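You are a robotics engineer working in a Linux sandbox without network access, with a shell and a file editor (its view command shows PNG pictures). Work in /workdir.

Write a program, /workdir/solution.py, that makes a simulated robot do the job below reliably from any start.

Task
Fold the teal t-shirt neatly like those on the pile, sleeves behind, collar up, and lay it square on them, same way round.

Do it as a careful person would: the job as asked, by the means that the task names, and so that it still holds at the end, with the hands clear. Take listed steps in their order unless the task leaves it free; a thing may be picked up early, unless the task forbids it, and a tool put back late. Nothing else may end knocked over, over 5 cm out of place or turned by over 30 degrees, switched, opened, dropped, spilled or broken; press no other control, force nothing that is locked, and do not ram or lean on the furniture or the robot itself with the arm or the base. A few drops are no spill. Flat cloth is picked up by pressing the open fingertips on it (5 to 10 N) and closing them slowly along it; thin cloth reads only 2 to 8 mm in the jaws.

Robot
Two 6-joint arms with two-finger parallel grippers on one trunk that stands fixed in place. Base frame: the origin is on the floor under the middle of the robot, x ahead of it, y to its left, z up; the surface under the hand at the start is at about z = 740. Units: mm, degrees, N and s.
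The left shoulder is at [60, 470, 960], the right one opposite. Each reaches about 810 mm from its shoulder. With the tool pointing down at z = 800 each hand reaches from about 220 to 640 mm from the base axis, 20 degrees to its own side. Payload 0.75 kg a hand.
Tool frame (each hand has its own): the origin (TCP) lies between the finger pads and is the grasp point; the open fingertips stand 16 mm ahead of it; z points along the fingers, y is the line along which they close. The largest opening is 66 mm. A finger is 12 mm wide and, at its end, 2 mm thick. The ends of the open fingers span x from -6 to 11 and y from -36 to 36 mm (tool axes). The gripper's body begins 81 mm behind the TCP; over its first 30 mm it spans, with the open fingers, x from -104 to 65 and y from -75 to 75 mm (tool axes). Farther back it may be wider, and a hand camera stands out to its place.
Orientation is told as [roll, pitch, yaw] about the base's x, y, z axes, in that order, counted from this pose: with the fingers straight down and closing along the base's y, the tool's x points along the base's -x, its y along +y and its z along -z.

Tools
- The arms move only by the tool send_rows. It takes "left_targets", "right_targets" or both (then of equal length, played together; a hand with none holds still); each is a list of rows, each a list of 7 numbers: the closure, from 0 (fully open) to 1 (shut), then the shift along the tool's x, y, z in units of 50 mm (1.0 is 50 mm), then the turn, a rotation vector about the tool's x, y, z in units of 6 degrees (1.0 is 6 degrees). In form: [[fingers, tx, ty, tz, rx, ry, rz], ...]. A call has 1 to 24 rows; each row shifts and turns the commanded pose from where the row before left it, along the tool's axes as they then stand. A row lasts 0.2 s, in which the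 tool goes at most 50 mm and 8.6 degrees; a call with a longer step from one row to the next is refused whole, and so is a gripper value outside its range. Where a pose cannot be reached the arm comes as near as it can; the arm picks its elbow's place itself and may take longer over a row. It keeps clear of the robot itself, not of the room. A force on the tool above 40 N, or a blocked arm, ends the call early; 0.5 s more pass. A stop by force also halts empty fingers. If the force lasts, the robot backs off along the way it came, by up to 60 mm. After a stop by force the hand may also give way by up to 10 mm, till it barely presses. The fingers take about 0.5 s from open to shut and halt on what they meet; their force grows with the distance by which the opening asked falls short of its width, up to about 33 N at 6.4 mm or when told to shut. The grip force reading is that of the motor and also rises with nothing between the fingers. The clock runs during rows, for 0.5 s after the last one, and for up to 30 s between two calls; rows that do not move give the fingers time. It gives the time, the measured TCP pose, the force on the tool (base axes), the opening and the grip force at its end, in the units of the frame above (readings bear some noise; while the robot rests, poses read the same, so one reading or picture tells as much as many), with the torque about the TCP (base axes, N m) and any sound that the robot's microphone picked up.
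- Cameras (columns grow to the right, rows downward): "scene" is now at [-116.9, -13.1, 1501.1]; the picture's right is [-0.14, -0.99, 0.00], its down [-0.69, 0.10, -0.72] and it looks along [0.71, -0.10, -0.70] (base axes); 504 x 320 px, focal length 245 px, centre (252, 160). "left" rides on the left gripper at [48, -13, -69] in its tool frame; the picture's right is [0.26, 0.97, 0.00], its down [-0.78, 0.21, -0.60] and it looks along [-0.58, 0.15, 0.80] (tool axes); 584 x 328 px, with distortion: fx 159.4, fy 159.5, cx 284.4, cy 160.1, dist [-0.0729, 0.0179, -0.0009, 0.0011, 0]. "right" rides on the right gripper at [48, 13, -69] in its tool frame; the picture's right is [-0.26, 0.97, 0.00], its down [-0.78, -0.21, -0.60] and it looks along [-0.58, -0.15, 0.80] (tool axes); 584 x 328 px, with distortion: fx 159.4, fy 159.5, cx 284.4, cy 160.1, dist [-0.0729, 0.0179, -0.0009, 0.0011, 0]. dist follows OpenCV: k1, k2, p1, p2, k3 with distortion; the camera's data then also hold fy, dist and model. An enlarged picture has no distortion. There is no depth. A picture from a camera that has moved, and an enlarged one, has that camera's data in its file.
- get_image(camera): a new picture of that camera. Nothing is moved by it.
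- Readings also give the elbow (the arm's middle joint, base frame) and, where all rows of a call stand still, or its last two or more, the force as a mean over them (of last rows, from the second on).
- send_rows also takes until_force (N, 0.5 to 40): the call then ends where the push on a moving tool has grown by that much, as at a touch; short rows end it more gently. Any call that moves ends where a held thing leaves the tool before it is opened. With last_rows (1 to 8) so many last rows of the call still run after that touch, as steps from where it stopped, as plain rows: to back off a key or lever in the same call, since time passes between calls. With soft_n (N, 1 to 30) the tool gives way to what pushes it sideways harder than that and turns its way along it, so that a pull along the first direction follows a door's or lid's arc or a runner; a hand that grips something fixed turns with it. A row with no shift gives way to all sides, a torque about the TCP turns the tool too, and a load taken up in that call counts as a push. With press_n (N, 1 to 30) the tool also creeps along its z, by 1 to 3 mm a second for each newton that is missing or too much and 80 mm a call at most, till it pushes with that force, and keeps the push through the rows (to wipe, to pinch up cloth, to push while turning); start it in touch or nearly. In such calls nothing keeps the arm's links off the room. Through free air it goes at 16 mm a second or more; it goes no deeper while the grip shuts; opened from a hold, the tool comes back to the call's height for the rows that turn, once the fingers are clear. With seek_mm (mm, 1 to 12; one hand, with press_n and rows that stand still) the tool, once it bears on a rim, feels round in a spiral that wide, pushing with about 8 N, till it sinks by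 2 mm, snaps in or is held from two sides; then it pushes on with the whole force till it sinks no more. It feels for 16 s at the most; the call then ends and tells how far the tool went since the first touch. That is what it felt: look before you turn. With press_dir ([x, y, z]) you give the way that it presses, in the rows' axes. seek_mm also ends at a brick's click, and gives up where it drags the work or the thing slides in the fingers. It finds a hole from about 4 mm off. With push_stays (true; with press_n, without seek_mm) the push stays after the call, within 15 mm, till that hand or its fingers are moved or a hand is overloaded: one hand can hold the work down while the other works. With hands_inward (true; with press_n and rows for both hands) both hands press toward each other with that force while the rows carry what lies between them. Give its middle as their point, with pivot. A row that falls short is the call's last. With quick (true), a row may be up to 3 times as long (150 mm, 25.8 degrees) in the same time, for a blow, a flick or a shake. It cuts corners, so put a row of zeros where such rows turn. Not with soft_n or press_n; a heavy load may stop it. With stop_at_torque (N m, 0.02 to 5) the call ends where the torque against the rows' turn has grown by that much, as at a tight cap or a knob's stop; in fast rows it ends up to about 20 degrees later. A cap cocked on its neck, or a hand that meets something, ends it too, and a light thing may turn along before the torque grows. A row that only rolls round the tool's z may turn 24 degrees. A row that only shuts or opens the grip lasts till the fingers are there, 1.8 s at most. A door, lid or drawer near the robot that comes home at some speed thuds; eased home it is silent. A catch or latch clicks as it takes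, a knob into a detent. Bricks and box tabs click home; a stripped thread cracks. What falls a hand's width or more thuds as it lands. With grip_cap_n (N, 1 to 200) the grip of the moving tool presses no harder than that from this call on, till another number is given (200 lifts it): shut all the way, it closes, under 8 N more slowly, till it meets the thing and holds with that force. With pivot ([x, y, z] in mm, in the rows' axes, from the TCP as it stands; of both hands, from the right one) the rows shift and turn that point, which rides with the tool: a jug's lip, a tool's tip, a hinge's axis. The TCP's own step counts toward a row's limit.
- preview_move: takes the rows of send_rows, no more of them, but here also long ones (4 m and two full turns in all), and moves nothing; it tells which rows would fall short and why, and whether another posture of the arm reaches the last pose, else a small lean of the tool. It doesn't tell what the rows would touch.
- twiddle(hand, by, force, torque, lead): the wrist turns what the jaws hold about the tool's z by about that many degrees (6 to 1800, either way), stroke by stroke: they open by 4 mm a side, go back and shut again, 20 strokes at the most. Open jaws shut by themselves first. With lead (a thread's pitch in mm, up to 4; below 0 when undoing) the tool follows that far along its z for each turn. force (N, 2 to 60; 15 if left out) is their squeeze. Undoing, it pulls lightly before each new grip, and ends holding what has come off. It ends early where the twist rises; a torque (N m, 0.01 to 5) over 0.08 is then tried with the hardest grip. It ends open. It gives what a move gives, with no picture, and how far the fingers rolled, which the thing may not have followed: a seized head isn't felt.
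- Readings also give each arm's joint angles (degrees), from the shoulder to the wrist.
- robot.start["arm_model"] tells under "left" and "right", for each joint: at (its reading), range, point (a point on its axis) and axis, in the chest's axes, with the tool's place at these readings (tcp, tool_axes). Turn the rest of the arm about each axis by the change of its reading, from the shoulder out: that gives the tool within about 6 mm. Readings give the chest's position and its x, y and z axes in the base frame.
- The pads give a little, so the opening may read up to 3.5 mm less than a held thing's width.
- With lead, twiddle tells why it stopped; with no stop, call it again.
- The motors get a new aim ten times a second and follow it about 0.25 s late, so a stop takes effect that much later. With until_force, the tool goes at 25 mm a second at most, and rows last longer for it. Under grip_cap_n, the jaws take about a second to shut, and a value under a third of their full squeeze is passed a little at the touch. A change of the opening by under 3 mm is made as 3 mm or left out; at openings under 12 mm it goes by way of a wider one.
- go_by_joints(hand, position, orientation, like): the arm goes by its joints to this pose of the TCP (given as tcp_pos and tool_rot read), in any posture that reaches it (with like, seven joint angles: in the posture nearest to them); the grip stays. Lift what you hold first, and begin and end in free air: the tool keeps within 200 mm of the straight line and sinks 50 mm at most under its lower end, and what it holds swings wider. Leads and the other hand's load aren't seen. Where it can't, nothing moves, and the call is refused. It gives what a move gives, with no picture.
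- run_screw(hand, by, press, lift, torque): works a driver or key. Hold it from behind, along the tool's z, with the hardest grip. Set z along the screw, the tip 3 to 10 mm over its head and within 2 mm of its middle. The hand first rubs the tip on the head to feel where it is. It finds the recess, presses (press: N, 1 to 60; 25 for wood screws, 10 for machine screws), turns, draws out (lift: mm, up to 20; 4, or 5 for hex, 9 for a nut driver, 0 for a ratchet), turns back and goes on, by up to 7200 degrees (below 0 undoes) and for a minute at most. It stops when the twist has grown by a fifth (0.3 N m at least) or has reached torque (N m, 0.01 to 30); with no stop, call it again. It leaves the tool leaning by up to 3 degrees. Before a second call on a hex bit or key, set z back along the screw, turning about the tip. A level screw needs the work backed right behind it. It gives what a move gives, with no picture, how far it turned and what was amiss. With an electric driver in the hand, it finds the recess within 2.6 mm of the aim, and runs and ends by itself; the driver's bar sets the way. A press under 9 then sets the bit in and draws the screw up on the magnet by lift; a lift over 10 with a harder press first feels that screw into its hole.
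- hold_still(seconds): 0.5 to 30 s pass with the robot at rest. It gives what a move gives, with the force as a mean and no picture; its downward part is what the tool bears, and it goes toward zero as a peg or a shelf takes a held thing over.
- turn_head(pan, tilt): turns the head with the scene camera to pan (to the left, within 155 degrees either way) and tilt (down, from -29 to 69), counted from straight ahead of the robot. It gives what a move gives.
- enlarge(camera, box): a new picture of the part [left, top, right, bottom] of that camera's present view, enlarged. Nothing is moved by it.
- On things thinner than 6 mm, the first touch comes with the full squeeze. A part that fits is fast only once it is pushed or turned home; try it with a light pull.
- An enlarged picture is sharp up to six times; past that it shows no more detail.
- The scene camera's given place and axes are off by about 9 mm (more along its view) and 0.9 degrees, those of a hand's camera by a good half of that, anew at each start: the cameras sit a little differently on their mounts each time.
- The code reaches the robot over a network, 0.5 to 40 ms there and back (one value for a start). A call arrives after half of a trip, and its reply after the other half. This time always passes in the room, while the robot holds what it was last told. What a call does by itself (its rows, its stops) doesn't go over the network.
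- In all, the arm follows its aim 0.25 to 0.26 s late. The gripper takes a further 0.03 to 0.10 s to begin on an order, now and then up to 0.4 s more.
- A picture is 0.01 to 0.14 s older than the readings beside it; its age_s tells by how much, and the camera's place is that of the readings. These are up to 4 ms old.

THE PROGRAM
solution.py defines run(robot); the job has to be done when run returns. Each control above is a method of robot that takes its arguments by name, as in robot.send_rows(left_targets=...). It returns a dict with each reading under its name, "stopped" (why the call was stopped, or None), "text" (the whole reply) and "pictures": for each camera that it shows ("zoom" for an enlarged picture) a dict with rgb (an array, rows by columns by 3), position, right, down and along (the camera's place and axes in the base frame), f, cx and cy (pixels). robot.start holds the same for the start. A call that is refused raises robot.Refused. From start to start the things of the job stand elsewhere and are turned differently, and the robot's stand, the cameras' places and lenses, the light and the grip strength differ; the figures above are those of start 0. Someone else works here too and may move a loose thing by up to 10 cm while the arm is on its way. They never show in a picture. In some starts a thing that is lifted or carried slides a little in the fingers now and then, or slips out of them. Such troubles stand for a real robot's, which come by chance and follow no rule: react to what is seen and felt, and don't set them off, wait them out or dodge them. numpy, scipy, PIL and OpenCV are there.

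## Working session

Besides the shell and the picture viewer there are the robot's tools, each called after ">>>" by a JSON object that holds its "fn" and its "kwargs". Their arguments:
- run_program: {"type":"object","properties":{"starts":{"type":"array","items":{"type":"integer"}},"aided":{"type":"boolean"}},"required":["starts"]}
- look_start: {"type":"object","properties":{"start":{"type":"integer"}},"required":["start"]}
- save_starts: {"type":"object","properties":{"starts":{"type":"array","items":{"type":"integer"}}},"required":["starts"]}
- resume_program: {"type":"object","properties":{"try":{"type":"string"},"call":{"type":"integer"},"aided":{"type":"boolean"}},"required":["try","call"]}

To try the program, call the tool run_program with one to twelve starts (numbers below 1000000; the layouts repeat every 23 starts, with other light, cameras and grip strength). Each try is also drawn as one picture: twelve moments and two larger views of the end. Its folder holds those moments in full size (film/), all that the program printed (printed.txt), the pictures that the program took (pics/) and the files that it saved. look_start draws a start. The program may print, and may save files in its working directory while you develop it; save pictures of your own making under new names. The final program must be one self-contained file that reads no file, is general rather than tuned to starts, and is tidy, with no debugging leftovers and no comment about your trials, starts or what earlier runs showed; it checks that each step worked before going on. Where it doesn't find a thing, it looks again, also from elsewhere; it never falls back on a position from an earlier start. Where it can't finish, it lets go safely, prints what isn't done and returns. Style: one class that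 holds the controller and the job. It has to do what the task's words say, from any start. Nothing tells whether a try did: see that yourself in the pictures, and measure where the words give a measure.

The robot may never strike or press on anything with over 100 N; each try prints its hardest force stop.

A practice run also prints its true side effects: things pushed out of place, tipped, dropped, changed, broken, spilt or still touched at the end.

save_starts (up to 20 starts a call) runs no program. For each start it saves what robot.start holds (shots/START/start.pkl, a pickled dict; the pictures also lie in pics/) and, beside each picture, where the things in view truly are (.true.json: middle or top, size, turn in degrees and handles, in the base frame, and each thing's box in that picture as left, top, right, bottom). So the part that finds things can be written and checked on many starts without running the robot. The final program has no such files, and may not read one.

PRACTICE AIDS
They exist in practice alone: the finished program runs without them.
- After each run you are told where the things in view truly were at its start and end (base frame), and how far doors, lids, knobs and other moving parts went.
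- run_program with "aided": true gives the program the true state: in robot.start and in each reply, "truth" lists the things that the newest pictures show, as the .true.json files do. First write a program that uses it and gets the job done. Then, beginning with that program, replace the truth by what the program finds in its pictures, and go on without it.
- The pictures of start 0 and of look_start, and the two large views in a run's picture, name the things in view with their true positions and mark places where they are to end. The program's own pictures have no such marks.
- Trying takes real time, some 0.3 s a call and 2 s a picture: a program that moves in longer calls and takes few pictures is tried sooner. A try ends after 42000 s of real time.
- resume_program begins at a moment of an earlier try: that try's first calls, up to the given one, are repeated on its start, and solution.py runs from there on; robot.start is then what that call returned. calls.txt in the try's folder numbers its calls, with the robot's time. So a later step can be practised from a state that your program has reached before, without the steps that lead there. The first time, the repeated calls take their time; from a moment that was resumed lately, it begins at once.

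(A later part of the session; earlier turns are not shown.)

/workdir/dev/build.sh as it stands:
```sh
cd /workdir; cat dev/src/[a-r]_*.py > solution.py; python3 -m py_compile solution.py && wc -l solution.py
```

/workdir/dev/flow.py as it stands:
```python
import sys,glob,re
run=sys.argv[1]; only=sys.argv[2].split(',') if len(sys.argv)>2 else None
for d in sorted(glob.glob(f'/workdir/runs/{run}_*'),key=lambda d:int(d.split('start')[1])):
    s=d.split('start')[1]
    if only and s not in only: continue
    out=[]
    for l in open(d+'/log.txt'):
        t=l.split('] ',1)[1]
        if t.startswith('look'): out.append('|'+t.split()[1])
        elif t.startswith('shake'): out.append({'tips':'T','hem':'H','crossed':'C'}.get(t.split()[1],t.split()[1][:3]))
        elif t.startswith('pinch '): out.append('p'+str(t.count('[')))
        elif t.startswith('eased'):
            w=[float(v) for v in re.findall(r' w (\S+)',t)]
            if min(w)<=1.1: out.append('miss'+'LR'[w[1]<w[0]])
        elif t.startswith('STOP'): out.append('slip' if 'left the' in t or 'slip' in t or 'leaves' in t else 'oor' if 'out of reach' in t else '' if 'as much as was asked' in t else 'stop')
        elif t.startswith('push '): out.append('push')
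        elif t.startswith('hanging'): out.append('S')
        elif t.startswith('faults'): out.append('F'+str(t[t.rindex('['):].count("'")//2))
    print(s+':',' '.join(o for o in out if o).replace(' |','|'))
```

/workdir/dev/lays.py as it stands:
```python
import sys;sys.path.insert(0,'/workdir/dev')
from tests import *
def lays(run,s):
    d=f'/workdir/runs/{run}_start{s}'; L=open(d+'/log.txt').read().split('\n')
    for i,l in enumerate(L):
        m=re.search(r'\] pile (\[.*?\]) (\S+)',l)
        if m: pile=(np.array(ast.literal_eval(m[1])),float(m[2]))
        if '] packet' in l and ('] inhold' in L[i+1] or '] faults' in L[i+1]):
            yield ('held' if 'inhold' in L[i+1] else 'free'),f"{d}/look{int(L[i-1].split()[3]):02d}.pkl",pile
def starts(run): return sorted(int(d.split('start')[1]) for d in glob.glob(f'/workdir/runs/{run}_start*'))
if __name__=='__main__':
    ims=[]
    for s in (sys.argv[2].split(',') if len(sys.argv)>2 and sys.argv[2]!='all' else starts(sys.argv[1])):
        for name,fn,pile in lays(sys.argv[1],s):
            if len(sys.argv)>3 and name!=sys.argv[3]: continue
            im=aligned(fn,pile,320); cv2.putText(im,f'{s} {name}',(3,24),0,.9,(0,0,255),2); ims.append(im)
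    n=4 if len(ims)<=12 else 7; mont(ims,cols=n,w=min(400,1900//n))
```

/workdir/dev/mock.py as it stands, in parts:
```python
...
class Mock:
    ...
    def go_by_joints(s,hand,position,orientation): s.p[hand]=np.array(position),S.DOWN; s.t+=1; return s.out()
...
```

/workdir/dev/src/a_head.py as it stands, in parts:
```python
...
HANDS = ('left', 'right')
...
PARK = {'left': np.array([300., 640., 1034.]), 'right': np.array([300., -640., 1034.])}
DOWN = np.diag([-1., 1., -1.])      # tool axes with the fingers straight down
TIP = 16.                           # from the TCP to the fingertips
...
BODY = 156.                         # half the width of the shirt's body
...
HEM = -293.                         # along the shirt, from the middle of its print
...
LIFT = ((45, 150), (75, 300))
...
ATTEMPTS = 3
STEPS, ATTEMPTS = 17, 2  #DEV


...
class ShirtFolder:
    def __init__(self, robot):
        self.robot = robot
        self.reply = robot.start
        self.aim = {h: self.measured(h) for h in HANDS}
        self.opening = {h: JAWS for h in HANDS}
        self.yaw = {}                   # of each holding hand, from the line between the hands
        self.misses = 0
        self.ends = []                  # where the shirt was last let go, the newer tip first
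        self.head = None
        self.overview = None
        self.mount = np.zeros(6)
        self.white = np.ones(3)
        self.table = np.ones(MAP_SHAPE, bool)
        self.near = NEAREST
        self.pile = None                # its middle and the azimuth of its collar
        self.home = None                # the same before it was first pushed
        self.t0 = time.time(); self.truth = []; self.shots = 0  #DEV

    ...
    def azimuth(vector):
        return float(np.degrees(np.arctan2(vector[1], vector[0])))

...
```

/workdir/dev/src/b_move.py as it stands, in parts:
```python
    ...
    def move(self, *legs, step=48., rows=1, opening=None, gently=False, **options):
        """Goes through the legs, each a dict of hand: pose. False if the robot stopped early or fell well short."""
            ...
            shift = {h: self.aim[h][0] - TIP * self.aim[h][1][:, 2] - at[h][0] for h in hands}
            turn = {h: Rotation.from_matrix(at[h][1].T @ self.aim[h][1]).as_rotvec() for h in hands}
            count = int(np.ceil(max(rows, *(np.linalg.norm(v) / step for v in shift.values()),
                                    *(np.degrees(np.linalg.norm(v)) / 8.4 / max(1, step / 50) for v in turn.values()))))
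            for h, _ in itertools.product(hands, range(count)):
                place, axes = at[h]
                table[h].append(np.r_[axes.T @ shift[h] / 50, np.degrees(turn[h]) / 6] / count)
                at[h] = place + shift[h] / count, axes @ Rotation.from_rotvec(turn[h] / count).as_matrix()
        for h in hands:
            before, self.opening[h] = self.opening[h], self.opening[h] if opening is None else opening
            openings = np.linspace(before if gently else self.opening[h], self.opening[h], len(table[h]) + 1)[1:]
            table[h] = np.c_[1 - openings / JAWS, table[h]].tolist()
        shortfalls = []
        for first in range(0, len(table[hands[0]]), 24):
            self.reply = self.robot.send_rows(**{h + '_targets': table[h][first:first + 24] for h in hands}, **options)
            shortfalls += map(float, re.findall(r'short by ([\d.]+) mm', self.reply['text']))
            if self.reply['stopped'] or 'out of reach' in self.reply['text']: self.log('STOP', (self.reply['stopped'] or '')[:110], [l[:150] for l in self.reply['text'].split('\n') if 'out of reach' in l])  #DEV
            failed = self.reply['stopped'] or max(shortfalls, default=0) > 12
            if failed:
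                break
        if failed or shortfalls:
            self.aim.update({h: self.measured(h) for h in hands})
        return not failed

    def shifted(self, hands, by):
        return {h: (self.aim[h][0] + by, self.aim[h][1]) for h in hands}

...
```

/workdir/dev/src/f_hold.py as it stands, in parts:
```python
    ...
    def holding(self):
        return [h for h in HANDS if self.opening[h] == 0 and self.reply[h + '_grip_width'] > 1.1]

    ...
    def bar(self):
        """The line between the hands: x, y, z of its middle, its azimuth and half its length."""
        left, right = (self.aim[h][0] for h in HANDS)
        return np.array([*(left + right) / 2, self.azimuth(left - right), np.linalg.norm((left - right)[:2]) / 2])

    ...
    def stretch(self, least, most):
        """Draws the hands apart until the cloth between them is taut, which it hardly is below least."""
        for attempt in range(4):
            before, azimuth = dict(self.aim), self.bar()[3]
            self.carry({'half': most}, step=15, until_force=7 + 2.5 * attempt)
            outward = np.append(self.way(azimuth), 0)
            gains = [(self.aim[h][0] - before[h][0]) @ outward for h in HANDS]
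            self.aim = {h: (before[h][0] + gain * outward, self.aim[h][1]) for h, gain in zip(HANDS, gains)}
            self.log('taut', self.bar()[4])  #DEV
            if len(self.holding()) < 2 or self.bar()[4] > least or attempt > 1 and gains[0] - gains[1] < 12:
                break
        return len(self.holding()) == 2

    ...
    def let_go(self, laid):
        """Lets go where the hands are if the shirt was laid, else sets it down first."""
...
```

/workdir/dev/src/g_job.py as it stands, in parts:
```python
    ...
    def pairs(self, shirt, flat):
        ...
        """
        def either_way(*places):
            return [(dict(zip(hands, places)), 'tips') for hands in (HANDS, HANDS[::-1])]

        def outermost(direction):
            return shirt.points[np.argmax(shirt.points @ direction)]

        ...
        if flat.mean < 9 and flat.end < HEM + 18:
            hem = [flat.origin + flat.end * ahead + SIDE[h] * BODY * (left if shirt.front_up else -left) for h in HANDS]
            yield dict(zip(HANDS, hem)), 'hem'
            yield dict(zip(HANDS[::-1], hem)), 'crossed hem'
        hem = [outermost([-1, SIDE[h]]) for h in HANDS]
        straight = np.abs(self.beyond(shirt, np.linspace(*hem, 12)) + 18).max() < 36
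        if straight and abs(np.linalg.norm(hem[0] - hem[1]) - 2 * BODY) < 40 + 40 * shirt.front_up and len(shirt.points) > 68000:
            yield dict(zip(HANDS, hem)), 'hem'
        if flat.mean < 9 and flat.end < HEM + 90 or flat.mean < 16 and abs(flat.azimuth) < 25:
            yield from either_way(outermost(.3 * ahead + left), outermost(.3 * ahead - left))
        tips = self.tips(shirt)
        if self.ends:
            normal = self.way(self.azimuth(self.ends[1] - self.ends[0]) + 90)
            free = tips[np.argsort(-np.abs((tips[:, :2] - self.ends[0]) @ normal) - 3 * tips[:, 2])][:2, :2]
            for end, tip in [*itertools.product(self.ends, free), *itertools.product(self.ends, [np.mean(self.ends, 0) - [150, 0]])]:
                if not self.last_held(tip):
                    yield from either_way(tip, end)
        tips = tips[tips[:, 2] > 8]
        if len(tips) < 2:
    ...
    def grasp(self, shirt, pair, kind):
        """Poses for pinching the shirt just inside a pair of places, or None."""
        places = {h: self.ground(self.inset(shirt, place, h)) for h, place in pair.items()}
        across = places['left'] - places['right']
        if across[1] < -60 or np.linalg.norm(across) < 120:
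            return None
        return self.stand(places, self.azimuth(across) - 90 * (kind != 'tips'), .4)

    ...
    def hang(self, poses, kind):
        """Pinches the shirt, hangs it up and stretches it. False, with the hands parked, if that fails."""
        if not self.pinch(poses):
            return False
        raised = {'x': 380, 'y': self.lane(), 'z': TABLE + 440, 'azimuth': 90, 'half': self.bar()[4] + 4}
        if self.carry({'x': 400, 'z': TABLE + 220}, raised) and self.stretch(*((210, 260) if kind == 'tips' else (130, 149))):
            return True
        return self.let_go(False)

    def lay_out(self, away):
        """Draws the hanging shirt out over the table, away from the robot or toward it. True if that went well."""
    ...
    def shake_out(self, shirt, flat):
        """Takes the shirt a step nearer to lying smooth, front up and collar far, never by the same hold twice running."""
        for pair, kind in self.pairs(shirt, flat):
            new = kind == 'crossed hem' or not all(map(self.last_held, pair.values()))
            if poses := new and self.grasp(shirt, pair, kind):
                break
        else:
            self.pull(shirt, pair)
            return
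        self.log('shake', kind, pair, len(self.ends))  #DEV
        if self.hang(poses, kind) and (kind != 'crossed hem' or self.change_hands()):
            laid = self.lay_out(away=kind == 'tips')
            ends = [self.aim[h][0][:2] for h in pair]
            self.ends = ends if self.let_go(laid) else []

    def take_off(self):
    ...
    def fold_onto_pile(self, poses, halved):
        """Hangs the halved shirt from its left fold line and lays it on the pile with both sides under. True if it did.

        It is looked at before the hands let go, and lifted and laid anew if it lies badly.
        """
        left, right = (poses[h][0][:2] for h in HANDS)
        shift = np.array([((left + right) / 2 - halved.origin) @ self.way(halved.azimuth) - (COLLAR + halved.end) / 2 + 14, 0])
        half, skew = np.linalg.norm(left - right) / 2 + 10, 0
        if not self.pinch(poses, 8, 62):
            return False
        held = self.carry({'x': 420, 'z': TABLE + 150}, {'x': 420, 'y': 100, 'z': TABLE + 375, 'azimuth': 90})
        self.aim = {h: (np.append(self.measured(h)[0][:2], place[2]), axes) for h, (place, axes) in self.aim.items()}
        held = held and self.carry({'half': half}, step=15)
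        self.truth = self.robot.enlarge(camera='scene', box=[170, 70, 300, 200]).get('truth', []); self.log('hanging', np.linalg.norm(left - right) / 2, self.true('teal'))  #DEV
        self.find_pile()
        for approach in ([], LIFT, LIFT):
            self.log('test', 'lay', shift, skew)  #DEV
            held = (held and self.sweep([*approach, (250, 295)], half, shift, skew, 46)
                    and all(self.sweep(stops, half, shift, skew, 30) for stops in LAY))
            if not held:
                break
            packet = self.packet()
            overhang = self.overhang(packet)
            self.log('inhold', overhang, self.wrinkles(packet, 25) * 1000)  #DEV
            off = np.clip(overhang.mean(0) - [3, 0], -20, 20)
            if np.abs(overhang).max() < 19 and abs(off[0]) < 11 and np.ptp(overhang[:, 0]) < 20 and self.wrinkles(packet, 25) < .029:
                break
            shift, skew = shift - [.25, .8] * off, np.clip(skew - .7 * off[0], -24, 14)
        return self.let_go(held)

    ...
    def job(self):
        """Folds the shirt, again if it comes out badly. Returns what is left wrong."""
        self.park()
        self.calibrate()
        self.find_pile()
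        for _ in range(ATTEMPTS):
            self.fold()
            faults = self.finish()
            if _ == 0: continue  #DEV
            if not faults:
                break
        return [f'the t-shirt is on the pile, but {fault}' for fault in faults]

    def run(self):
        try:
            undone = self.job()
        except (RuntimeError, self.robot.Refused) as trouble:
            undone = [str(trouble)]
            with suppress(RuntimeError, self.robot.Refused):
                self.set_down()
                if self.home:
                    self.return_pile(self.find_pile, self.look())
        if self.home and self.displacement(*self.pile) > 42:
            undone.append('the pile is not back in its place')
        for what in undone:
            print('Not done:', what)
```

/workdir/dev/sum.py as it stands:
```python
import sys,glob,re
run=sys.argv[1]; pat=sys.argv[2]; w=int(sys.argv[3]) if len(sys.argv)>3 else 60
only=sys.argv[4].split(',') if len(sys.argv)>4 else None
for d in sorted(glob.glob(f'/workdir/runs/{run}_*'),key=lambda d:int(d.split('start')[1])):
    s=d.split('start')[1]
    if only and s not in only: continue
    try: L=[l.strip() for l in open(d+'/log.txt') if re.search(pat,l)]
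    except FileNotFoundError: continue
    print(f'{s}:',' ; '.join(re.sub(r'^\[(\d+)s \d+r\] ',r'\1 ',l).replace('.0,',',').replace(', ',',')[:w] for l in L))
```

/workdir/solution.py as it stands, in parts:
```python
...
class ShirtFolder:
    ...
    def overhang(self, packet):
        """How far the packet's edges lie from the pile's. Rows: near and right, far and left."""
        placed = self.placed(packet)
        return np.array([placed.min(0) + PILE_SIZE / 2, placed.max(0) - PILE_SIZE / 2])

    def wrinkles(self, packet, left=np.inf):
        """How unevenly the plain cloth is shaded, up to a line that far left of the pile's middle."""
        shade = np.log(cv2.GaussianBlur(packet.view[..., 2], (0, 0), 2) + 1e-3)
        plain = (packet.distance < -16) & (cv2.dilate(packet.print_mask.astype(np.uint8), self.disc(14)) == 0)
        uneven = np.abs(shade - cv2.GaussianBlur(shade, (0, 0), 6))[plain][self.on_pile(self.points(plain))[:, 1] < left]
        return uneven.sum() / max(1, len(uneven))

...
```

View /workdir/pics/b2.png

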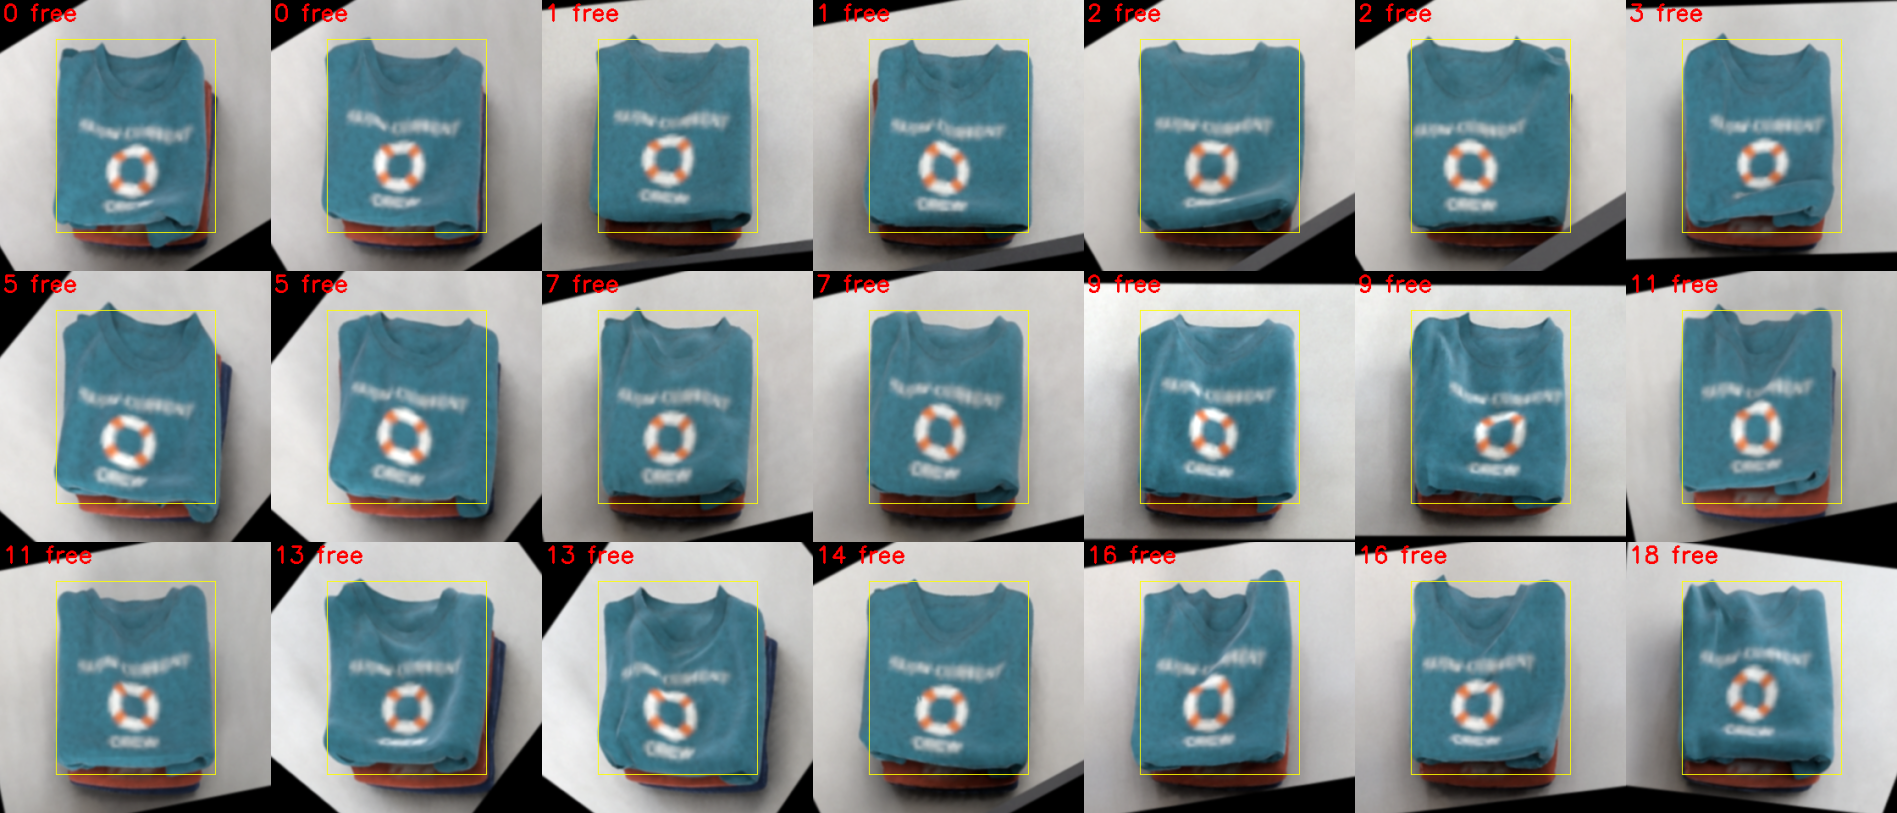

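```bash
cd /workdir; cp -r dev/src dev/src_038; python3 - <<'E'
def sub(f,a,b):
    p='dev/src/'+f; s=open(p).read(); assert s.count(a)==1,(f,a,s.count(a)); open(p,'w').write(s.replace(a,b))
sub('a_head.py',"STEPS, ATTEMPTS = 17, 2  #DEV\n","")
sub('g_job.py',"            if _ == 0: continue  #DEV\n","")
sub('b_move.py','''        for h in hands:
            with suppress(self.robot.Refused):
                self.reply = self.robot.go_by_joints(hand=h, position=(PARK[h] + [0, 0, TIP]).tolist(), orientation=[0, 0, 0])
                self.aim[h] = PARK[h], DOWN
''','''        for h in hands:
            for _ in range(3):
                try:
                    self.reply = self.robot.go_by_joints(hand=h, position=(PARK[h] + [0, 0, TIP]).tolist(), orientation=[0, 0, 0])
                    self.aim[h] = PARK[h], DOWN
                    break
                except self.robot.Refused:
                    self.move(self.shifted([h], (PARK[h] - self.aim[h][0]) / 3), {h: (PARK[h], DOWN)})
''')
sub('f_hold.py','''        """Draws the hands apart until the cloth between them is taut, which it hardly is below least."""''',
'''        """Draws the hands apart until the cloth is taut. Below least it is pulled harder, as far as the grip bears it."""''')
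sub('f_hold.py','''            if len(self.holding()) < 2 or self.bar()[4] > least or''','''            if min(self.reply[h + '_gripper_force'] for h in HANDS) < 10:
                least = min(least, BODY)
            if len(self.holding()) < 2 or self.bar()[4] > least or''')
sub('a_head.py','''        self.head = None
''','''        self.kinds = []                 # of the holds by which it has been laid out
        self.head = None
''')
sub('g_job.py','''        def either_way(*places):
            return [(dict(zip(hands, places)), 'tips') for hands in (HANDS, HANDS[::-1])]''','''        def either_way(*places, kind='tips'):
            return [(dict(zip(hands, places)), kind) for hands in (HANDS, HANDS[::-1])]''')
sub('g_job.py','''        if flat.mean < 9 and flat.end < HEM + 90 or flat.mean < 16 and abs(flat.azimuth) < 25:
            yield from either_way(outermost(.3 * ahead + left), outermost(.3 * ahead - left))
''','''        spread = flat.mean < 9 and flat.end < HEM + 90 or flat.mean < 16 and abs(flat.azimuth) < 25
        if spread and self.kinds[-4:].count('sleeves') < 2:
            yield from either_way(outermost(.3 * ahead + left), outermost(.3 * ahead - left), kind='sleeves')
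''')
sub('g_job.py',"self.azimuth(across) - 90 * (kind != 'tips')","self.azimuth(across) - 90 * ('hem' in kind)")
sub('g_job.py',"self.stretch(*((210, 260) if kind == 'tips' else (130, 149)))","self.stretch(*((130, 149) if 'hem' in kind else (210, 260)))")
sub('g_job.py','''            laid = self.lay_out(away=kind == 'tips')
            ends = [self.aim[h][0][:2] for h in pair]
            self.ends = ends if self.let_go(laid) else []
''','''            laid = self.lay_out(away='hem' not in kind)
            ends = [self.aim[h][0][:2] for h in pair]
            if self.let_go(laid):
                self.ends = ends
                self.kinds.append(kind)
''')
sub('g_job.py','''        for approach in ([], LIFT, LIFT):
''','''        for approach, tolerance in (((), .85), (LIFT, .93), (LIFT, 1), (LIFT, np.inf)):
''')
sub('g_job.py','''            if np.abs(overhang).max() < 19 and abs(off[0]) < 11 and np.ptp(overhang[:, 0]) < 20 and self.wrinkles(packet, 25) < .029:
                break
            shift, skew = shift - [.25, .8] * off, np.clip(skew - .7 * off[0], -24, 14)''','''            if max(np.abs(overhang).max() / 19, abs(off[0]) / 11.5, np.ptp(overhang[:, 0]) / 20, self.wrinkles(packet, 25) / .03) < tolerance:
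                break
            shift, skew = shift - [.25, .8] * off, np.clip(skew - .8 * off[0], -24, 14)''')
open('dev/final.py','w').write('''import glob,re
s=''.join(open(f).read() for f in sorted(glob.glob('/workdir/dev/src/[a-r]_*.py')))
s=''.join(l for l in s.splitlines(True) if not l.rstrip().endswith('#DEV'))
s=re.sub(r'\\n{3,}(?= )','\\n\\n',s)
open('/workdir/solution.py','w').write(s); print(s.count('\\n'),'lines')
''')
E
sh dev/build.sh; timeout 500 python3 dev/mock2.py | head -30; python3 dev/decide.py 038 3,5,11,16
```

```text
1001 solution.py
[8] pinch [659.0, 137.0, -30.0, 30.0]
[26] shake crossed hem {'right': array([271.66921402, -99.38925121]), 'left': array([284.60711184, 212.34238145])} 0
[26] pinch [291.0, -80.0, -3.0, 0.0] [306.0, 191.0, -3.0, 0.0]
[37] taut 149.0
[52] pinch [287.0, -43.0, -89.0, 0.0] [546.0, -40.0, 68.0, 21.0]
[65] taut 149.0
[82] shake tips {'left': array([565.28556731, 157.43350179]), 'right': array([264., -80.])} 2
[82] pinch [553.0, 160.0, 26.0, 0.0] [411.0, 90.0, 26.0, 27.0]
[96] taut 260.0
[108] shake hem {'left': array([321., 254.]), 'right': array([305., -61.])} 2
[108] pinch [334.0, 237.0, -3.0, 0.0] [319.0, -47.0, -3.0, 0.0]
[119] taut 149.0
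[134] pinch [467.0, 191.0, -92.0, 0.0] [458.0, -86.0, 88.0, 0.0]
[145] taut 160.0
[161] push [305.0, -449.0] [301.0, -289.0] 88.0 63.0 [378.0, -215.0] -27.0
[179] pinch [521.0, 197.0, -91.0, 6.0] [519.0, 41.0, 74.0, 39.0]
[192] hanging 78.0 None
[192] test lay [0.0, 0.0] 0
   overreach right 10 [ 523.  -35. 1103.]
[207] packet [383.0, 92.0] -1.0 None None
[207] inhold [[-201.0, 249.0], [-79.0, 340.0]] 0.0
[207] test lay [5.0, -16.0] 14.0
   overreach left 6 [ 256. -283.  930.]
[220] packet [359.0, -214.0] -25.0 None None
[220] inhold [[-5.0, -20.0], [-18.0, 4.0]] 26.308405
[220] test lay [9.0, -9.0] 14.0
   overreach left 4 [ 262. -278.  930.]
[232] packet [359.0, -214.0] -25.0 None None
[232] inhold [[-5.0, -20.0], [-18.0, 4.0]] 26.308405
[232] test lay [12.0, -3.0] 14.0

3: 01tips, 02hem, 03X, 04S, 05S, 10pull, 12tips, 13tips, 14sleeves, 15hem, 16sleeves, 17hem, 18sleeves, 19hem, 20sleeves, 21hem, 22sleeves, 23hem, 24sleeves, 25hem, 26sleeves, 27tips, 28hem, 
5: 01tips, 02hem, 03X, 04S, 05S, 09pull, 11tips, 12tips, 13hem, 14hem, 15sleeves, 16hem, 17sleeves, 18hem, 19X, 20S, 21S, 
11: 01tips, 02hem, 03X, 04S, 07tips, 09tips, 10tips, 11tips, 12pull, 13tips, 14tips, 15tips, 16sleeves, 17hem, 18sleeves, 19hem, 20sleeves, 21hem, 22X, 23S, 
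16: 01tips, 02hem, 03X, 04S, 05S, 09pull, 11tips, 12tips, 13hem, 14sleeves, 15hem, 16crossed hem, 17tips, 18sleeves, 19hem, 20X, 21S, 22S, 
```

```bash
cd /workdir; python3 - <<'E'
def sub(f,a,b):
    p='dev/src/'+f; s=open(p).read(); assert s.count(a)==1,(f,a,s.count(a)); open(p,'w').write(s.replace(a,b))
sub('g_job.py',"self.kinds[-4:].count('sleeves') < 2","self.kinds[-6:].count('sleeves') < 3")
sub('g_job.py',"except (RuntimeError, self.robot.Refused) as trouble","except (RuntimeError, ValueError, self.robot.Refused) as trouble")
sub('g_job.py',"with suppress(RuntimeError, self.robot.Refused)","with suppress(RuntimeError, ValueError, self.robot.Refused)")
E
sh dev/build.sh; timeout 500 python3 dev/mock2.py | tail -4
```

```text
1001 solution.py
Not done: the pile is not back in its place
None
time 367.4 calls 206
4.56515908241272
```

>>> {"fn": "run_program", "kwargs": {"starts": [20,21,22,23,35,36,37,38,39,40,41,42]}}

```text
start 20: the program ran to its end; ended at 228 s after 163 calls; force stops 0; side effects: none; picture: runs/039_start20/film.png
truly, at the start (base frame, mm): teal crew t-shirt middle [550.0, 114.0, 768.0], its own corners (two of the hem, then the upper outer ends) [[491.0, 141.0, 742.0], [505.0, 51.0, 742.0], [530.0, 19.0, 741.0], [520.0, 202.0, 741.0]], the middle of its top edge [645.0, 77.0, 742.0], 21% lying open; folded red crew t-shirt middle [531.0, -339.0, 771.0], turned -111.0 degrees; folded blue crew t-shirt middle [537.0, -347.0, 750.0], turned -113.0 degrees
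truly, at the end (base frame, mm): teal crew t-shirt middle [529.0, -349.0, 793.0], its own corners (two of the hem, then the upper outer ends) [[641.0, -354.0, 783.0], [609.0, -381.0, 783.0], [560.0, -297.0, 782.0], [559.0, -397.0, 793.0]], the middle of its top edge [639.0, -393.0, 786.0], 28% lying open

start 21: the program ran to its end; ended at 189 s after 132 calls; force stops 0; side effects: none; picture: runs/039_start21/film.png
truly, at the start (base frame, mm): teal crew t-shirt middle [365.0, 136.0, 768.0], its own corners (two of the hem, then the upper outer ends) [[300.0, 142.0, 742.0], [345.0, 61.0, 742.0], [380.0, 41.0, 741.0], [306.0, 209.0, 741.0]], the middle of its top edge [467.0, 135.0, 742.0], 21% lying open; folded red crew t-shirt middle [351.0, -275.0, 771.0], turned -73.0 degrees; folded blue crew t-shirt middle [364.0, -274.0, 750.0], turned -76.0 degrees
truly, at the end (base frame, mm): teal crew t-shirt middle [355.0, -268.0, 794.0], its own corners (two of the hem, then the upper outer ends) [[446.0, -228.0, 783.0], [457.0, -273.0, 783.0], [370.0, -219.0, 783.0], [397.0, -302.0, 796.0]], the middle of its top edge [460.0, -235.0, 786.0], 28% lying open

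start 22: the program ran to its end; ended at 184 s after 131 calls; force stops 0; side effects: none; picture: runs/039_start22/film.png
truly, at the start (base frame, mm): teal crew t-shirt middle [448.0, 80.0, 768.0], its own corners (two of the hem, then the upper outer ends) [[397.0, 121.0, 742.0], [388.0, 30.0, 742.0], [405.0, -7.0, 741.0], [440.0, 173.0, 741.0]], the middle of its top edge [531.0, 21.0, 742.0], 20% lying open; folded red crew t-shirt middle [425.0, -276.0, 771.0], turned -81.0 degrees; folded blue crew t-shirt middle [438.0, -277.0, 750.0], turned -84.0 degrees
truly, at the end (base frame, mm): teal crew t-shirt middle [416.0, -275.0, 793.0], its own corners (two of the hem, then the upper outer ends) [[509.0, -246.0, 783.0], [518.0, -282.0, 783.0], [422.0, -227.0, 783.0], [444.0, -310.0, 792.0]], the middle of its top edge [530.0, -258.0, 788.0], 28% lying open

start 23: the program ran to its end; ended at 199 s after 141 calls; force stops 0; side effects: none; picture: runs/039_start23/film.png
truly, at the start (base frame, mm): teal crew t-shirt middle [446.0, 159.0, 768.0], its own corners (two of the hem, then the upper outer ends) [[381.0, 168.0, 742.0], [421.0, 85.0, 742.0], [455.0, 63.0, 741.0], [391.0, 234.0, 741.0]], the middle of its top edge [547.0, 152.0, 742.0], 21% lying open; folded red crew t-shirt middle [342.0, -359.0, 771.0], turned -90.0 degrees; folded blue crew t-shirt middle [353.0, -367.0, 750.0], turned -92.0 degrees
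truly, at the end (base frame, mm): teal crew t-shirt middle [347.0, -356.0, 793.0], its own corners (two of the hem, then the upper outer ends) [[450.0, -348.0, 783.0], [437.0, -377.0, 783.0], [389.0, -306.0, 783.0], [366.0, -408.0, 792.0]], the middle of its top edge [457.0, -362.0, 786.0], 27% lying open; folded red crew t-shirt middle [347.0, -355.0, 771.0], turned -92.0 degrees; folded blue crew t-shirt middle [358.0, -363.0, 750.0], turned -93.0 degrees

start 35: the program ran to its end; ended at 209 s after 145 calls; force stops 0; side effects: none; picture: runs/039_start35/film.png
truly, at the start (base frame, mm): teal crew t-shirt middle [439.0, 64.0, 768.0], its own corners (two of the hem, then the upper outer ends) [[374.0, 65.0, 742.0], [424.0, -11.0, 742.0], [461.0, -30.0, 741.0], [375.0, 132.0, 741.0]], the middle of its top edge [541.0, 71.0, 742.0], 20% lying open; folded red crew t-shirt middle [327.0, -251.0, 771.0], turned -80.0 degrees; folded blue crew t-shirt middle [341.0, -251.0, 750.0], turned -83.0 degrees
truly, at the end (base frame, mm): teal crew t-shirt middle [324.0, -259.0, 794.0], its own corners (two of the hem, then the upper outer ends) [[414.0, -207.0, 783.0], [419.0, -258.0, 785.0], [378.0, -191.0, 782.0], [328.0, -310.0, 802.0]], the middle of its top edge [431.0, -239.0, 787.0], 26% lying open

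start 36: the program ran to its end; ended at 217 s after 140 calls; force stops 0; side effects: none; picture: runs/039_start36/film.png
truly, at the start (base frame, mm): teal crew t-shirt middle [439.0, 66.0, 768.0], its own corners (two of the hem, then the upper outer ends) [[384.0, 102.0, 742.0], [385.0, 10.0, 742.0], [406.0, -25.0, 741.0], [422.0, 158.0, 741.0]], the middle of its top edge [528.0, 16.0, 742.0], 20% lying open; folded red crew t-shirt middle [450.0, -357.0, 771.0], turned -115.0 degrees
truly, at the end (base frame, mm): teal crew t-shirt middle [442.0, -365.0, 793.0], its own corners (two of the hem, then the upper outer ends) [[554.0, -351.0, 783.0], [521.0, -407.0, 783.0], [488.0, -330.0, 783.0], [458.0, -409.0, 791.0]], the middle of its top edge [551.0, -396.0, 785.0], 28% lying open; folded red crew t-shirt middle [447.0, -367.0, 771.0], turned -106.0 degrees; folded blue crew t-shirt middle [454.0, -362.0, 750.0], turned -111.0 degrees

start 37: the program ran to its end; ended at 156 s after 105 calls; force stops 0; side effects: none; picture: runs/039_start37/film.png
truly, at the start (base frame, mm): teal crew t-shirt middle [368.0, 125.0, 768.0], its own corners (two of the hem, then the upper outer ends) [[313.0, 161.0, 742.0], [314.0, 70.0, 742.0], [335.0, 34.0, 741.0], [351.0, 217.0, 741.0]], the middle of its top edge [457.0, 75.0, 742.0], 20% lying open; folded red crew t-shirt middle [355.0, -246.0, 771.0], turned -119.0 degrees; folded blue crew t-shirt middle [359.0, -253.0, 750.0], turned -121.0 degrees
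truly, at the end (base frame, mm): teal crew t-shirt middle [355.0, -242.0, 793.0], its own corners (two of the hem, then the upper outer ends) [[453.0, -274.0, 783.0], [418.0, -321.0, 783.0], [383.0, -212.0, 783.0], [368.0, -287.0, 789.0]], the middle of its top edge [449.0, -304.0, 786.0], 29% lying open

start 38: the program ran to its end; ended at 192 s after 134 calls; force stops 0; side effects: none; picture: runs/039_start38/film.png
truly, at the start (base frame, mm): teal crew t-shirt middle [349.0, 147.0, 768.0], its own corners (two of the hem, then the upper outer ends) [[284.0, 142.0, 742.0], [340.0, 70.0, 742.0], [378.0, 54.0, 741.0], [280.0, 209.0, 741.0]], the middle of its top edge [450.0, 161.0, 742.0], 21% lying open; folded red crew t-shirt middle [420.0, -285.0, 771.0], turned -60.0 degrees; folded blue crew t-shirt middle [432.0, -290.0, 750.0], turned -63.0 degrees
truly, at the end (base frame, mm): teal crew t-shirt middle [413.0, -281.0, 793.0], its own corners (two of the hem, then the upper outer ends) [[484.0, -229.0, 783.0], [506.0, -265.0, 783.0], [413.0, -229.0, 783.0], [470.0, -301.0, 792.0]], the middle of its top edge [516.0, -222.0, 781.0], 29% lying open

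start 39: the program ran to its end; ended at 206 s after 144 calls; force stops 0; side effects: none; picture: runs/039_start39/film.png
truly, at the start (base frame, mm): teal crew t-shirt middle [408.0, 39.0, 768.0], its own corners (two of the hem, then the upper outer ends) [[343.0, 39.0, 742.0], [395.0, -37.0, 742.0], [431.0, -55.0, 741.0], [343.0, 106.0, 741.0]], the middle of its top edge [510.0, 47.0, 742.0], 20% lying open; folded red crew t-shirt middle [383.0, -327.0, 771.0], turned -63.0 degrees; folded blue crew t-shirt middle [396.0, -332.0, 750.0], turned -65.0 degrees
truly, at the end (base frame, mm): teal crew t-shirt middle [364.0, -329.0, 793.0], its own corners (two of the hem, then the upper outer ends) [[430.0, -235.0, 783.0], [438.0, -277.0, 783.0], [340.0, -278.0, 783.0], [414.0, -345.0, 792.0]], the middle of its top edge [449.0, -258.0, 785.0], 27% lying open; folded red crew t-shirt middle [367.0, -334.0, 771.0], turned -49.0 degrees; folded blue crew t-shirt middle [377.0, -334.0, 750.0], turned -52.0 degrees

start 40: the program ran to its end; ended at 199 s after 136 calls; force stops 0; side effects: none; picture: runs/039_start40/film.png
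truly, at the start (base frame, mm): teal crew t-shirt middle [381.0, 117.0, 768.0], its own corners (two of the hem, then the upper outer ends) [[319.0, 137.0, 742.0], [344.0, 49.0, 742.0], [374.0, 21.0, 741.0], [340.0, 201.0, 741.0]], the middle of its top edge [480.0, 94.0, 742.0], 20% lying open; folded red crew t-shirt middle [469.0, -318.0, 771.0], turned -77.0 degrees; folded blue crew t-shirt middle [483.0, -317.0, 750.0], turned -80.0 degrees
truly, at the end (base frame, mm): teal crew t-shirt middle [479.0, -317.0, 792.0], its own corners (two of the hem, then the upper outer ends) [[573.0, -254.0, 783.0], [560.0, -304.0, 783.0], [479.0, -269.0, 783.0], [530.0, -337.0, 791.0]], the middle of its top edge [584.0, -275.0, 785.0], 29% lying open

start 41: the program ran to its end; ended at 196 s after 138 calls; force stops 0; side effects: none; picture: runs/039_start41/film.png
truly, at the start (base frame, mm): teal crew t-shirt middle [461.0, 157.0, 768.0], its own corners (two of the hem, then the upper outer ends) [[396.0, 159.0, 742.0], [445.0, 81.0, 742.0], [481.0, 62.0, 741.0], [399.0, 226.0, 741.0]], the middle of its top edge [563.0, 161.0, 742.0], 21% lying open; folded red crew t-shirt middle [426.0, -256.0, 771.0], turned -82.0 degrees; folded blue crew t-shirt middle [440.0, -258.0, 750.0], turned -85.0 degrees
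truly, at the end (base frame, mm): teal crew t-shirt middle [427.0, -253.0, 793.0], its own corners (two of the hem, then the upper outer ends) [[526.0, -229.0, 784.0], [514.0, -248.0, 783.0], [428.0, -198.0, 783.0], [467.0, -289.0, 792.0]], the middle of its top edge [538.0, -236.0, 786.0], 28% lying open

start 42: the program ran to its end; ended at 190 s after 131 calls; force stops 0; side effects: none; picture: runs/039_start42/film.png
truly, at the start (base frame, mm): teal crew t-shirt middle [427.0, 85.0, 768.0], its own corners (two of the hem, then the upper outer ends) [[362.0, 82.0, 742.0], [417.0, 8.0, 742.0], [454.0, -8.0, 741.0], [359.0, 149.0, 741.0]], the middle of its top edge [528.0, 97.0, 742.0], 20% lying open; folded red crew t-shirt middle [470.0, -212.0, 771.0], turned -72.0 degrees; folded blue crew t-shirt middle [483.0, -212.0, 750.0], turned -75.0 degrees
truly, at the end (base frame, mm): teal crew t-shirt middle [478.0, -197.0, 792.0], its own corners (two of the hem, then the upper outer ends) [[550.0, -127.0, 784.0], [553.0, -180.0, 783.0], [467.0, -154.0, 783.0], [537.0, -202.0, 791.0]], the middle of its top edge [580.0, -136.0, 780.0], 30% lying open
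```

```bash
cd /workdir; cp -r dev/src dev/src_039; python3 dev/flow.py 039; python3 dev/sum.py 039 'test lay|inhold|faults' 200 | sed 's/ ; /\n     /g'; cat runs/039*/printed.txt; python3 dev/lays.py 039 all free; cp pics/a.png pics/b2.png; cat dev/roll.py
```

```text
20: |1 T p2|2 H p2|3 p2 oor|4 push push|5 p2 S|6|7|8 F0 push|9 push|10
21: |1 T p2|2 H p2|3 p2 oor|4 push|5 p2 S|6|7 F0 push|8
22: |1 T p2|2 H p2|3 p2 oor|4 push|5 p2 S|6 oor|7 F0 push|8
23: |1 T p2|2 H p2|3 p2 oor|4 push|5 p2 S|6|7|8 F0 push|9
35: |1 T p2|2 H p2|3 p2 oor|4 push|5 p2 S|6|7|8|9 F0 push|10
36: |1 T p2|2 H p2|3 p2 oor|4 push|5 p2 S|6|7|8 F0 push|9
37: |1 T p2|2 H p2|3 p2 oor|4 p2 S|5|6 F0
38: |1 T p2|2 H p2|3 p2 oor|4 push|5 p2 S|6|7 F0 push|8
39: |1 T p2|2 H p2|3 p2 oor|4 push|5 p2 S|6|7 F0 push|8 push|9
40: |1 T p2|2 H p2|3 p2 oor|4 push|5 p2 S|6|7 F0 push|8
41: |1 T p2|2 H p2|3 p2 oor|4 push|5 p2 S|6|7 oor|8 F0 push|9
42: |1 T p2|2 H p2|3 p2 oor|4 push|5 p2 S|6 oor|7 F0 push|8
20: 157 test lay [-0.1,0.0] 0
     173 inhold [[6.6,9.2],[8,-1.7]] 27.899999618530273
     173 test lay [-1.2,-3.0] -3.4
     186 inhold [[1.6,2.9],[1.3,-8.6]] 24.399999618530273
     194 faults [223.3,182.6] edges [[5,1.5],[-0.9,-5.1]] fill 92.2 out 2.9 wr 20.5 print 4191 [-30.6,-2.2] []
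21: 140 test lay [0.8,0.0] 0
     156 inhold [[11.5,8.8],[8.8,1.7]] 18.299999237060547
     171 faults [219.3,186.9] edges [[12.5,4.2],[-0.5,8.9]] fill 92.5 out 2.7 wr 17.399999618530273 print 4387 [-25.7,6.7] []
22: 140 test lay [0.2,0.0] 0
     156 inhold [[13.1,10.0],[3.5,-2.2]] 17.5
     166 faults [224.2,190.5] edges [[12.1,9.2],[6.5,10.0]] fill 90.6 out 4.0 wr 17.600000381469727 print 4305 [-30.1,-0.5] []
23: 143 test lay [1.2,0.0] 0
     159 inhold [[3.1,11.2],[2.1,-1.3]] 26.799999237060547
     159 test lay [1.2,-4.0] 0.3
     171 inhold [[6,1.1],[4.7,-4.9]] 19.399999618530273
     180 faults [220.2,181.3] edges [[12.4,-4.0],[2.8,0.1]] fill 90.7 out 4.6 wr 19.600000381469727 print 4404 [-22.4,0.7] []
35: 144 test lay [-0.3,0.0] 0
     160 inhold [[20.7,21.5],[33.8,-1.1]] 24.899999618530273
     160 test lay [-5.3,-8.1] -16.0
     172 inhold [[12.7,8.2],[22.1,-8.2]] 20.899999618530273
     172 test lay [-9,-8.1] -24.0
     184 inhold [[7.1,3.5],[10,-8.9]] 19.700000762939453
     192 faults [233.3,176.0] edges [[7.6,0.4],[4.7,-4.0]] fill 86.0 out 4.0 wr 16.899999618530273 print 4311 [-28.6,-9.9] []
36: 145 test lay [0.3,0.0] 0
     165 inhold [[9.5,-17.6],[11.1,-10.6]] 17.5
     165 test lay [-1.5,11.3] -5.9
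     185 inhold [[3.8,-2.7],[-2.8,-3.4]] 19.799999237060547
     198 faults [222.8,198.9] edges [[5.1,-5.6],[-1.2,7.2]] fill 88.1 out 11.5 wr 16.0 print 4315 [-23.9,-1.1] []
37: 131 test lay [0.4,0.0] 0
     147 inhold [[10.3,2.4],[4.9,8.1]] 17.700000762939453
     156 faults [225.1,197.8] edges [[10.3,-0.5],[1.7,11.5]] fill 90.3 out 4.5 wr 17.200000762939453 print 4394 [-33.1,2.0] []
38: 146 test lay [0.2,0.0] 0
     162 inhold [[7.9,11.4],[7.2,-3.0]] 20.700000762939453
     171 faults [217,185.7] edges [[9,9.2],[-2.9,7.1]] fill 94.2 out 2.4 wr 18.5 print 4701 [-18.6,6.8] []
39: 147 test lay [0.9,0.0] 0
     163 inhold [[10.5,12.2],[0.9,-2.9]] 17.5
     172 faults [220,186.1] edges [[13.1,10.6],[3.1,7.9]] fill 90.0 out 5.0 wr 17.299999237060547 print 4340 [-23.3,0.9] []
40: 153 test lay [0.9,0.0] 0
     168 inhold [[6.7,7.7],[-5.1,1.4]] 17.700000762939453
     178 faults [217.5,187.6] edges [[8.7,3.6],[-2.1,5.2]] fill 93.4 out 2.7 wr 18.399999618530273 print 4441 [-26,5.5] []
41: 141 test lay [0.2,0.0] 0
     157 inhold [[16.2,19.4],[17.1,-2.0]] 36.0
     157 test lay [-3.2,-7.0] -10.9
     170 inhold [[6.9,3.6],[-7.5,-8.7]] 25.5
     178 faults [214.1,185.6] edges [[7.7,3.3],[-7.3,-0.1]] fill 93.0 out 2.9 wr 22.200000762939453 print 4328 [-23,0.7] []
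42: 146 test lay [0.2,0.0] 0
     164 inhold [[4,0.5],[-1,-3.5]] 12.899999618530273
     173 faults [228.5,198.6] edges [[6,1.5],[4,12.5]] fill 88.9 out 8.2 wr 12.699999809265137 print 4341 [-21.2,7.3] []
import sys;sys.path.insert(0,'/workdir/dev')
from lays import *
f=folder(np.zeros(6),np.ones(3)); rows=[]; ims=[]
for run in sys.argv[1:]:
  for s in starts(run):
    d=f'/workdir/runs/{run}_start{s}'; cur=None; full=False; last=None
    for l in open(d+'/log.txt'):
        if '] faults' in l: full=True
        m=re.search(r'\] push (\[.*?\]) (\[.*?\]) (\S+) (\S+) (\[.*?\]) (\S+)',l)
        if m:
            c,e,h0,h1=np.array(ast.literal_eval(m[1])),np.array(ast.literal_eval(m[2])),float(m[3]),float(m[4]); z=[]; pile=(np.array(ast.literal_eval(m[5])),float(m[6]))
            off=f.wrap((h0+h1)/2-f.azimuth((c+e)/2-S.SHOULDER['right'][:2])); t=f.tool(h0,22) if abs(off)<=90 else f.tool(h0+180,-26); o=[]
            for p in (c-38*f.way(h0),c):
                a=f.pose('right',[*p,740],t)[1]; o+=[np.degrees(np.arcsin(a[:2,2]@f.way(h0))),72*a[2,1]]
            cur=f"{run} {s:2d} {'3' if full else '2'} h{h0:4.0f} off{off:5.0f} reach {np.linalg.norm(c-S.SHOULDER['right'][:2]):.0f} down: lean {o[0]:3.0f} dz {o[1]:3.0f} contact: lean {o[2]:3.0f} dz {o[3]:3.0f}"; key=abs(o[3])
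        elif cur and ('] pressed' in l or '] pushing' in l): z.append(ast.literal_eval(re.findall(r'(\[[-\d, ]+\])',l[l.index('| r'):])[0])[2])
        elif cur and '] pushed' in l: rows.append((key,cur+f' z {z}')); cur=None; last=pile if full else None
        m=re.search(r'\] look (\d+)',l)
        if m and last: fn=f'{d}/look{int(m[1]):02d}.pkl'
    if last: im=aligned(fn,last,360); cv2.putText(im,f'{run} {s}',(3,28),0,1.1,(0,0,255),2); ims.append(im)
for k,t in sorted(rows):
    if k>1 or 'contact: lean  22' not in t: print(t)
mont(ims,cols=8,w=240)
```

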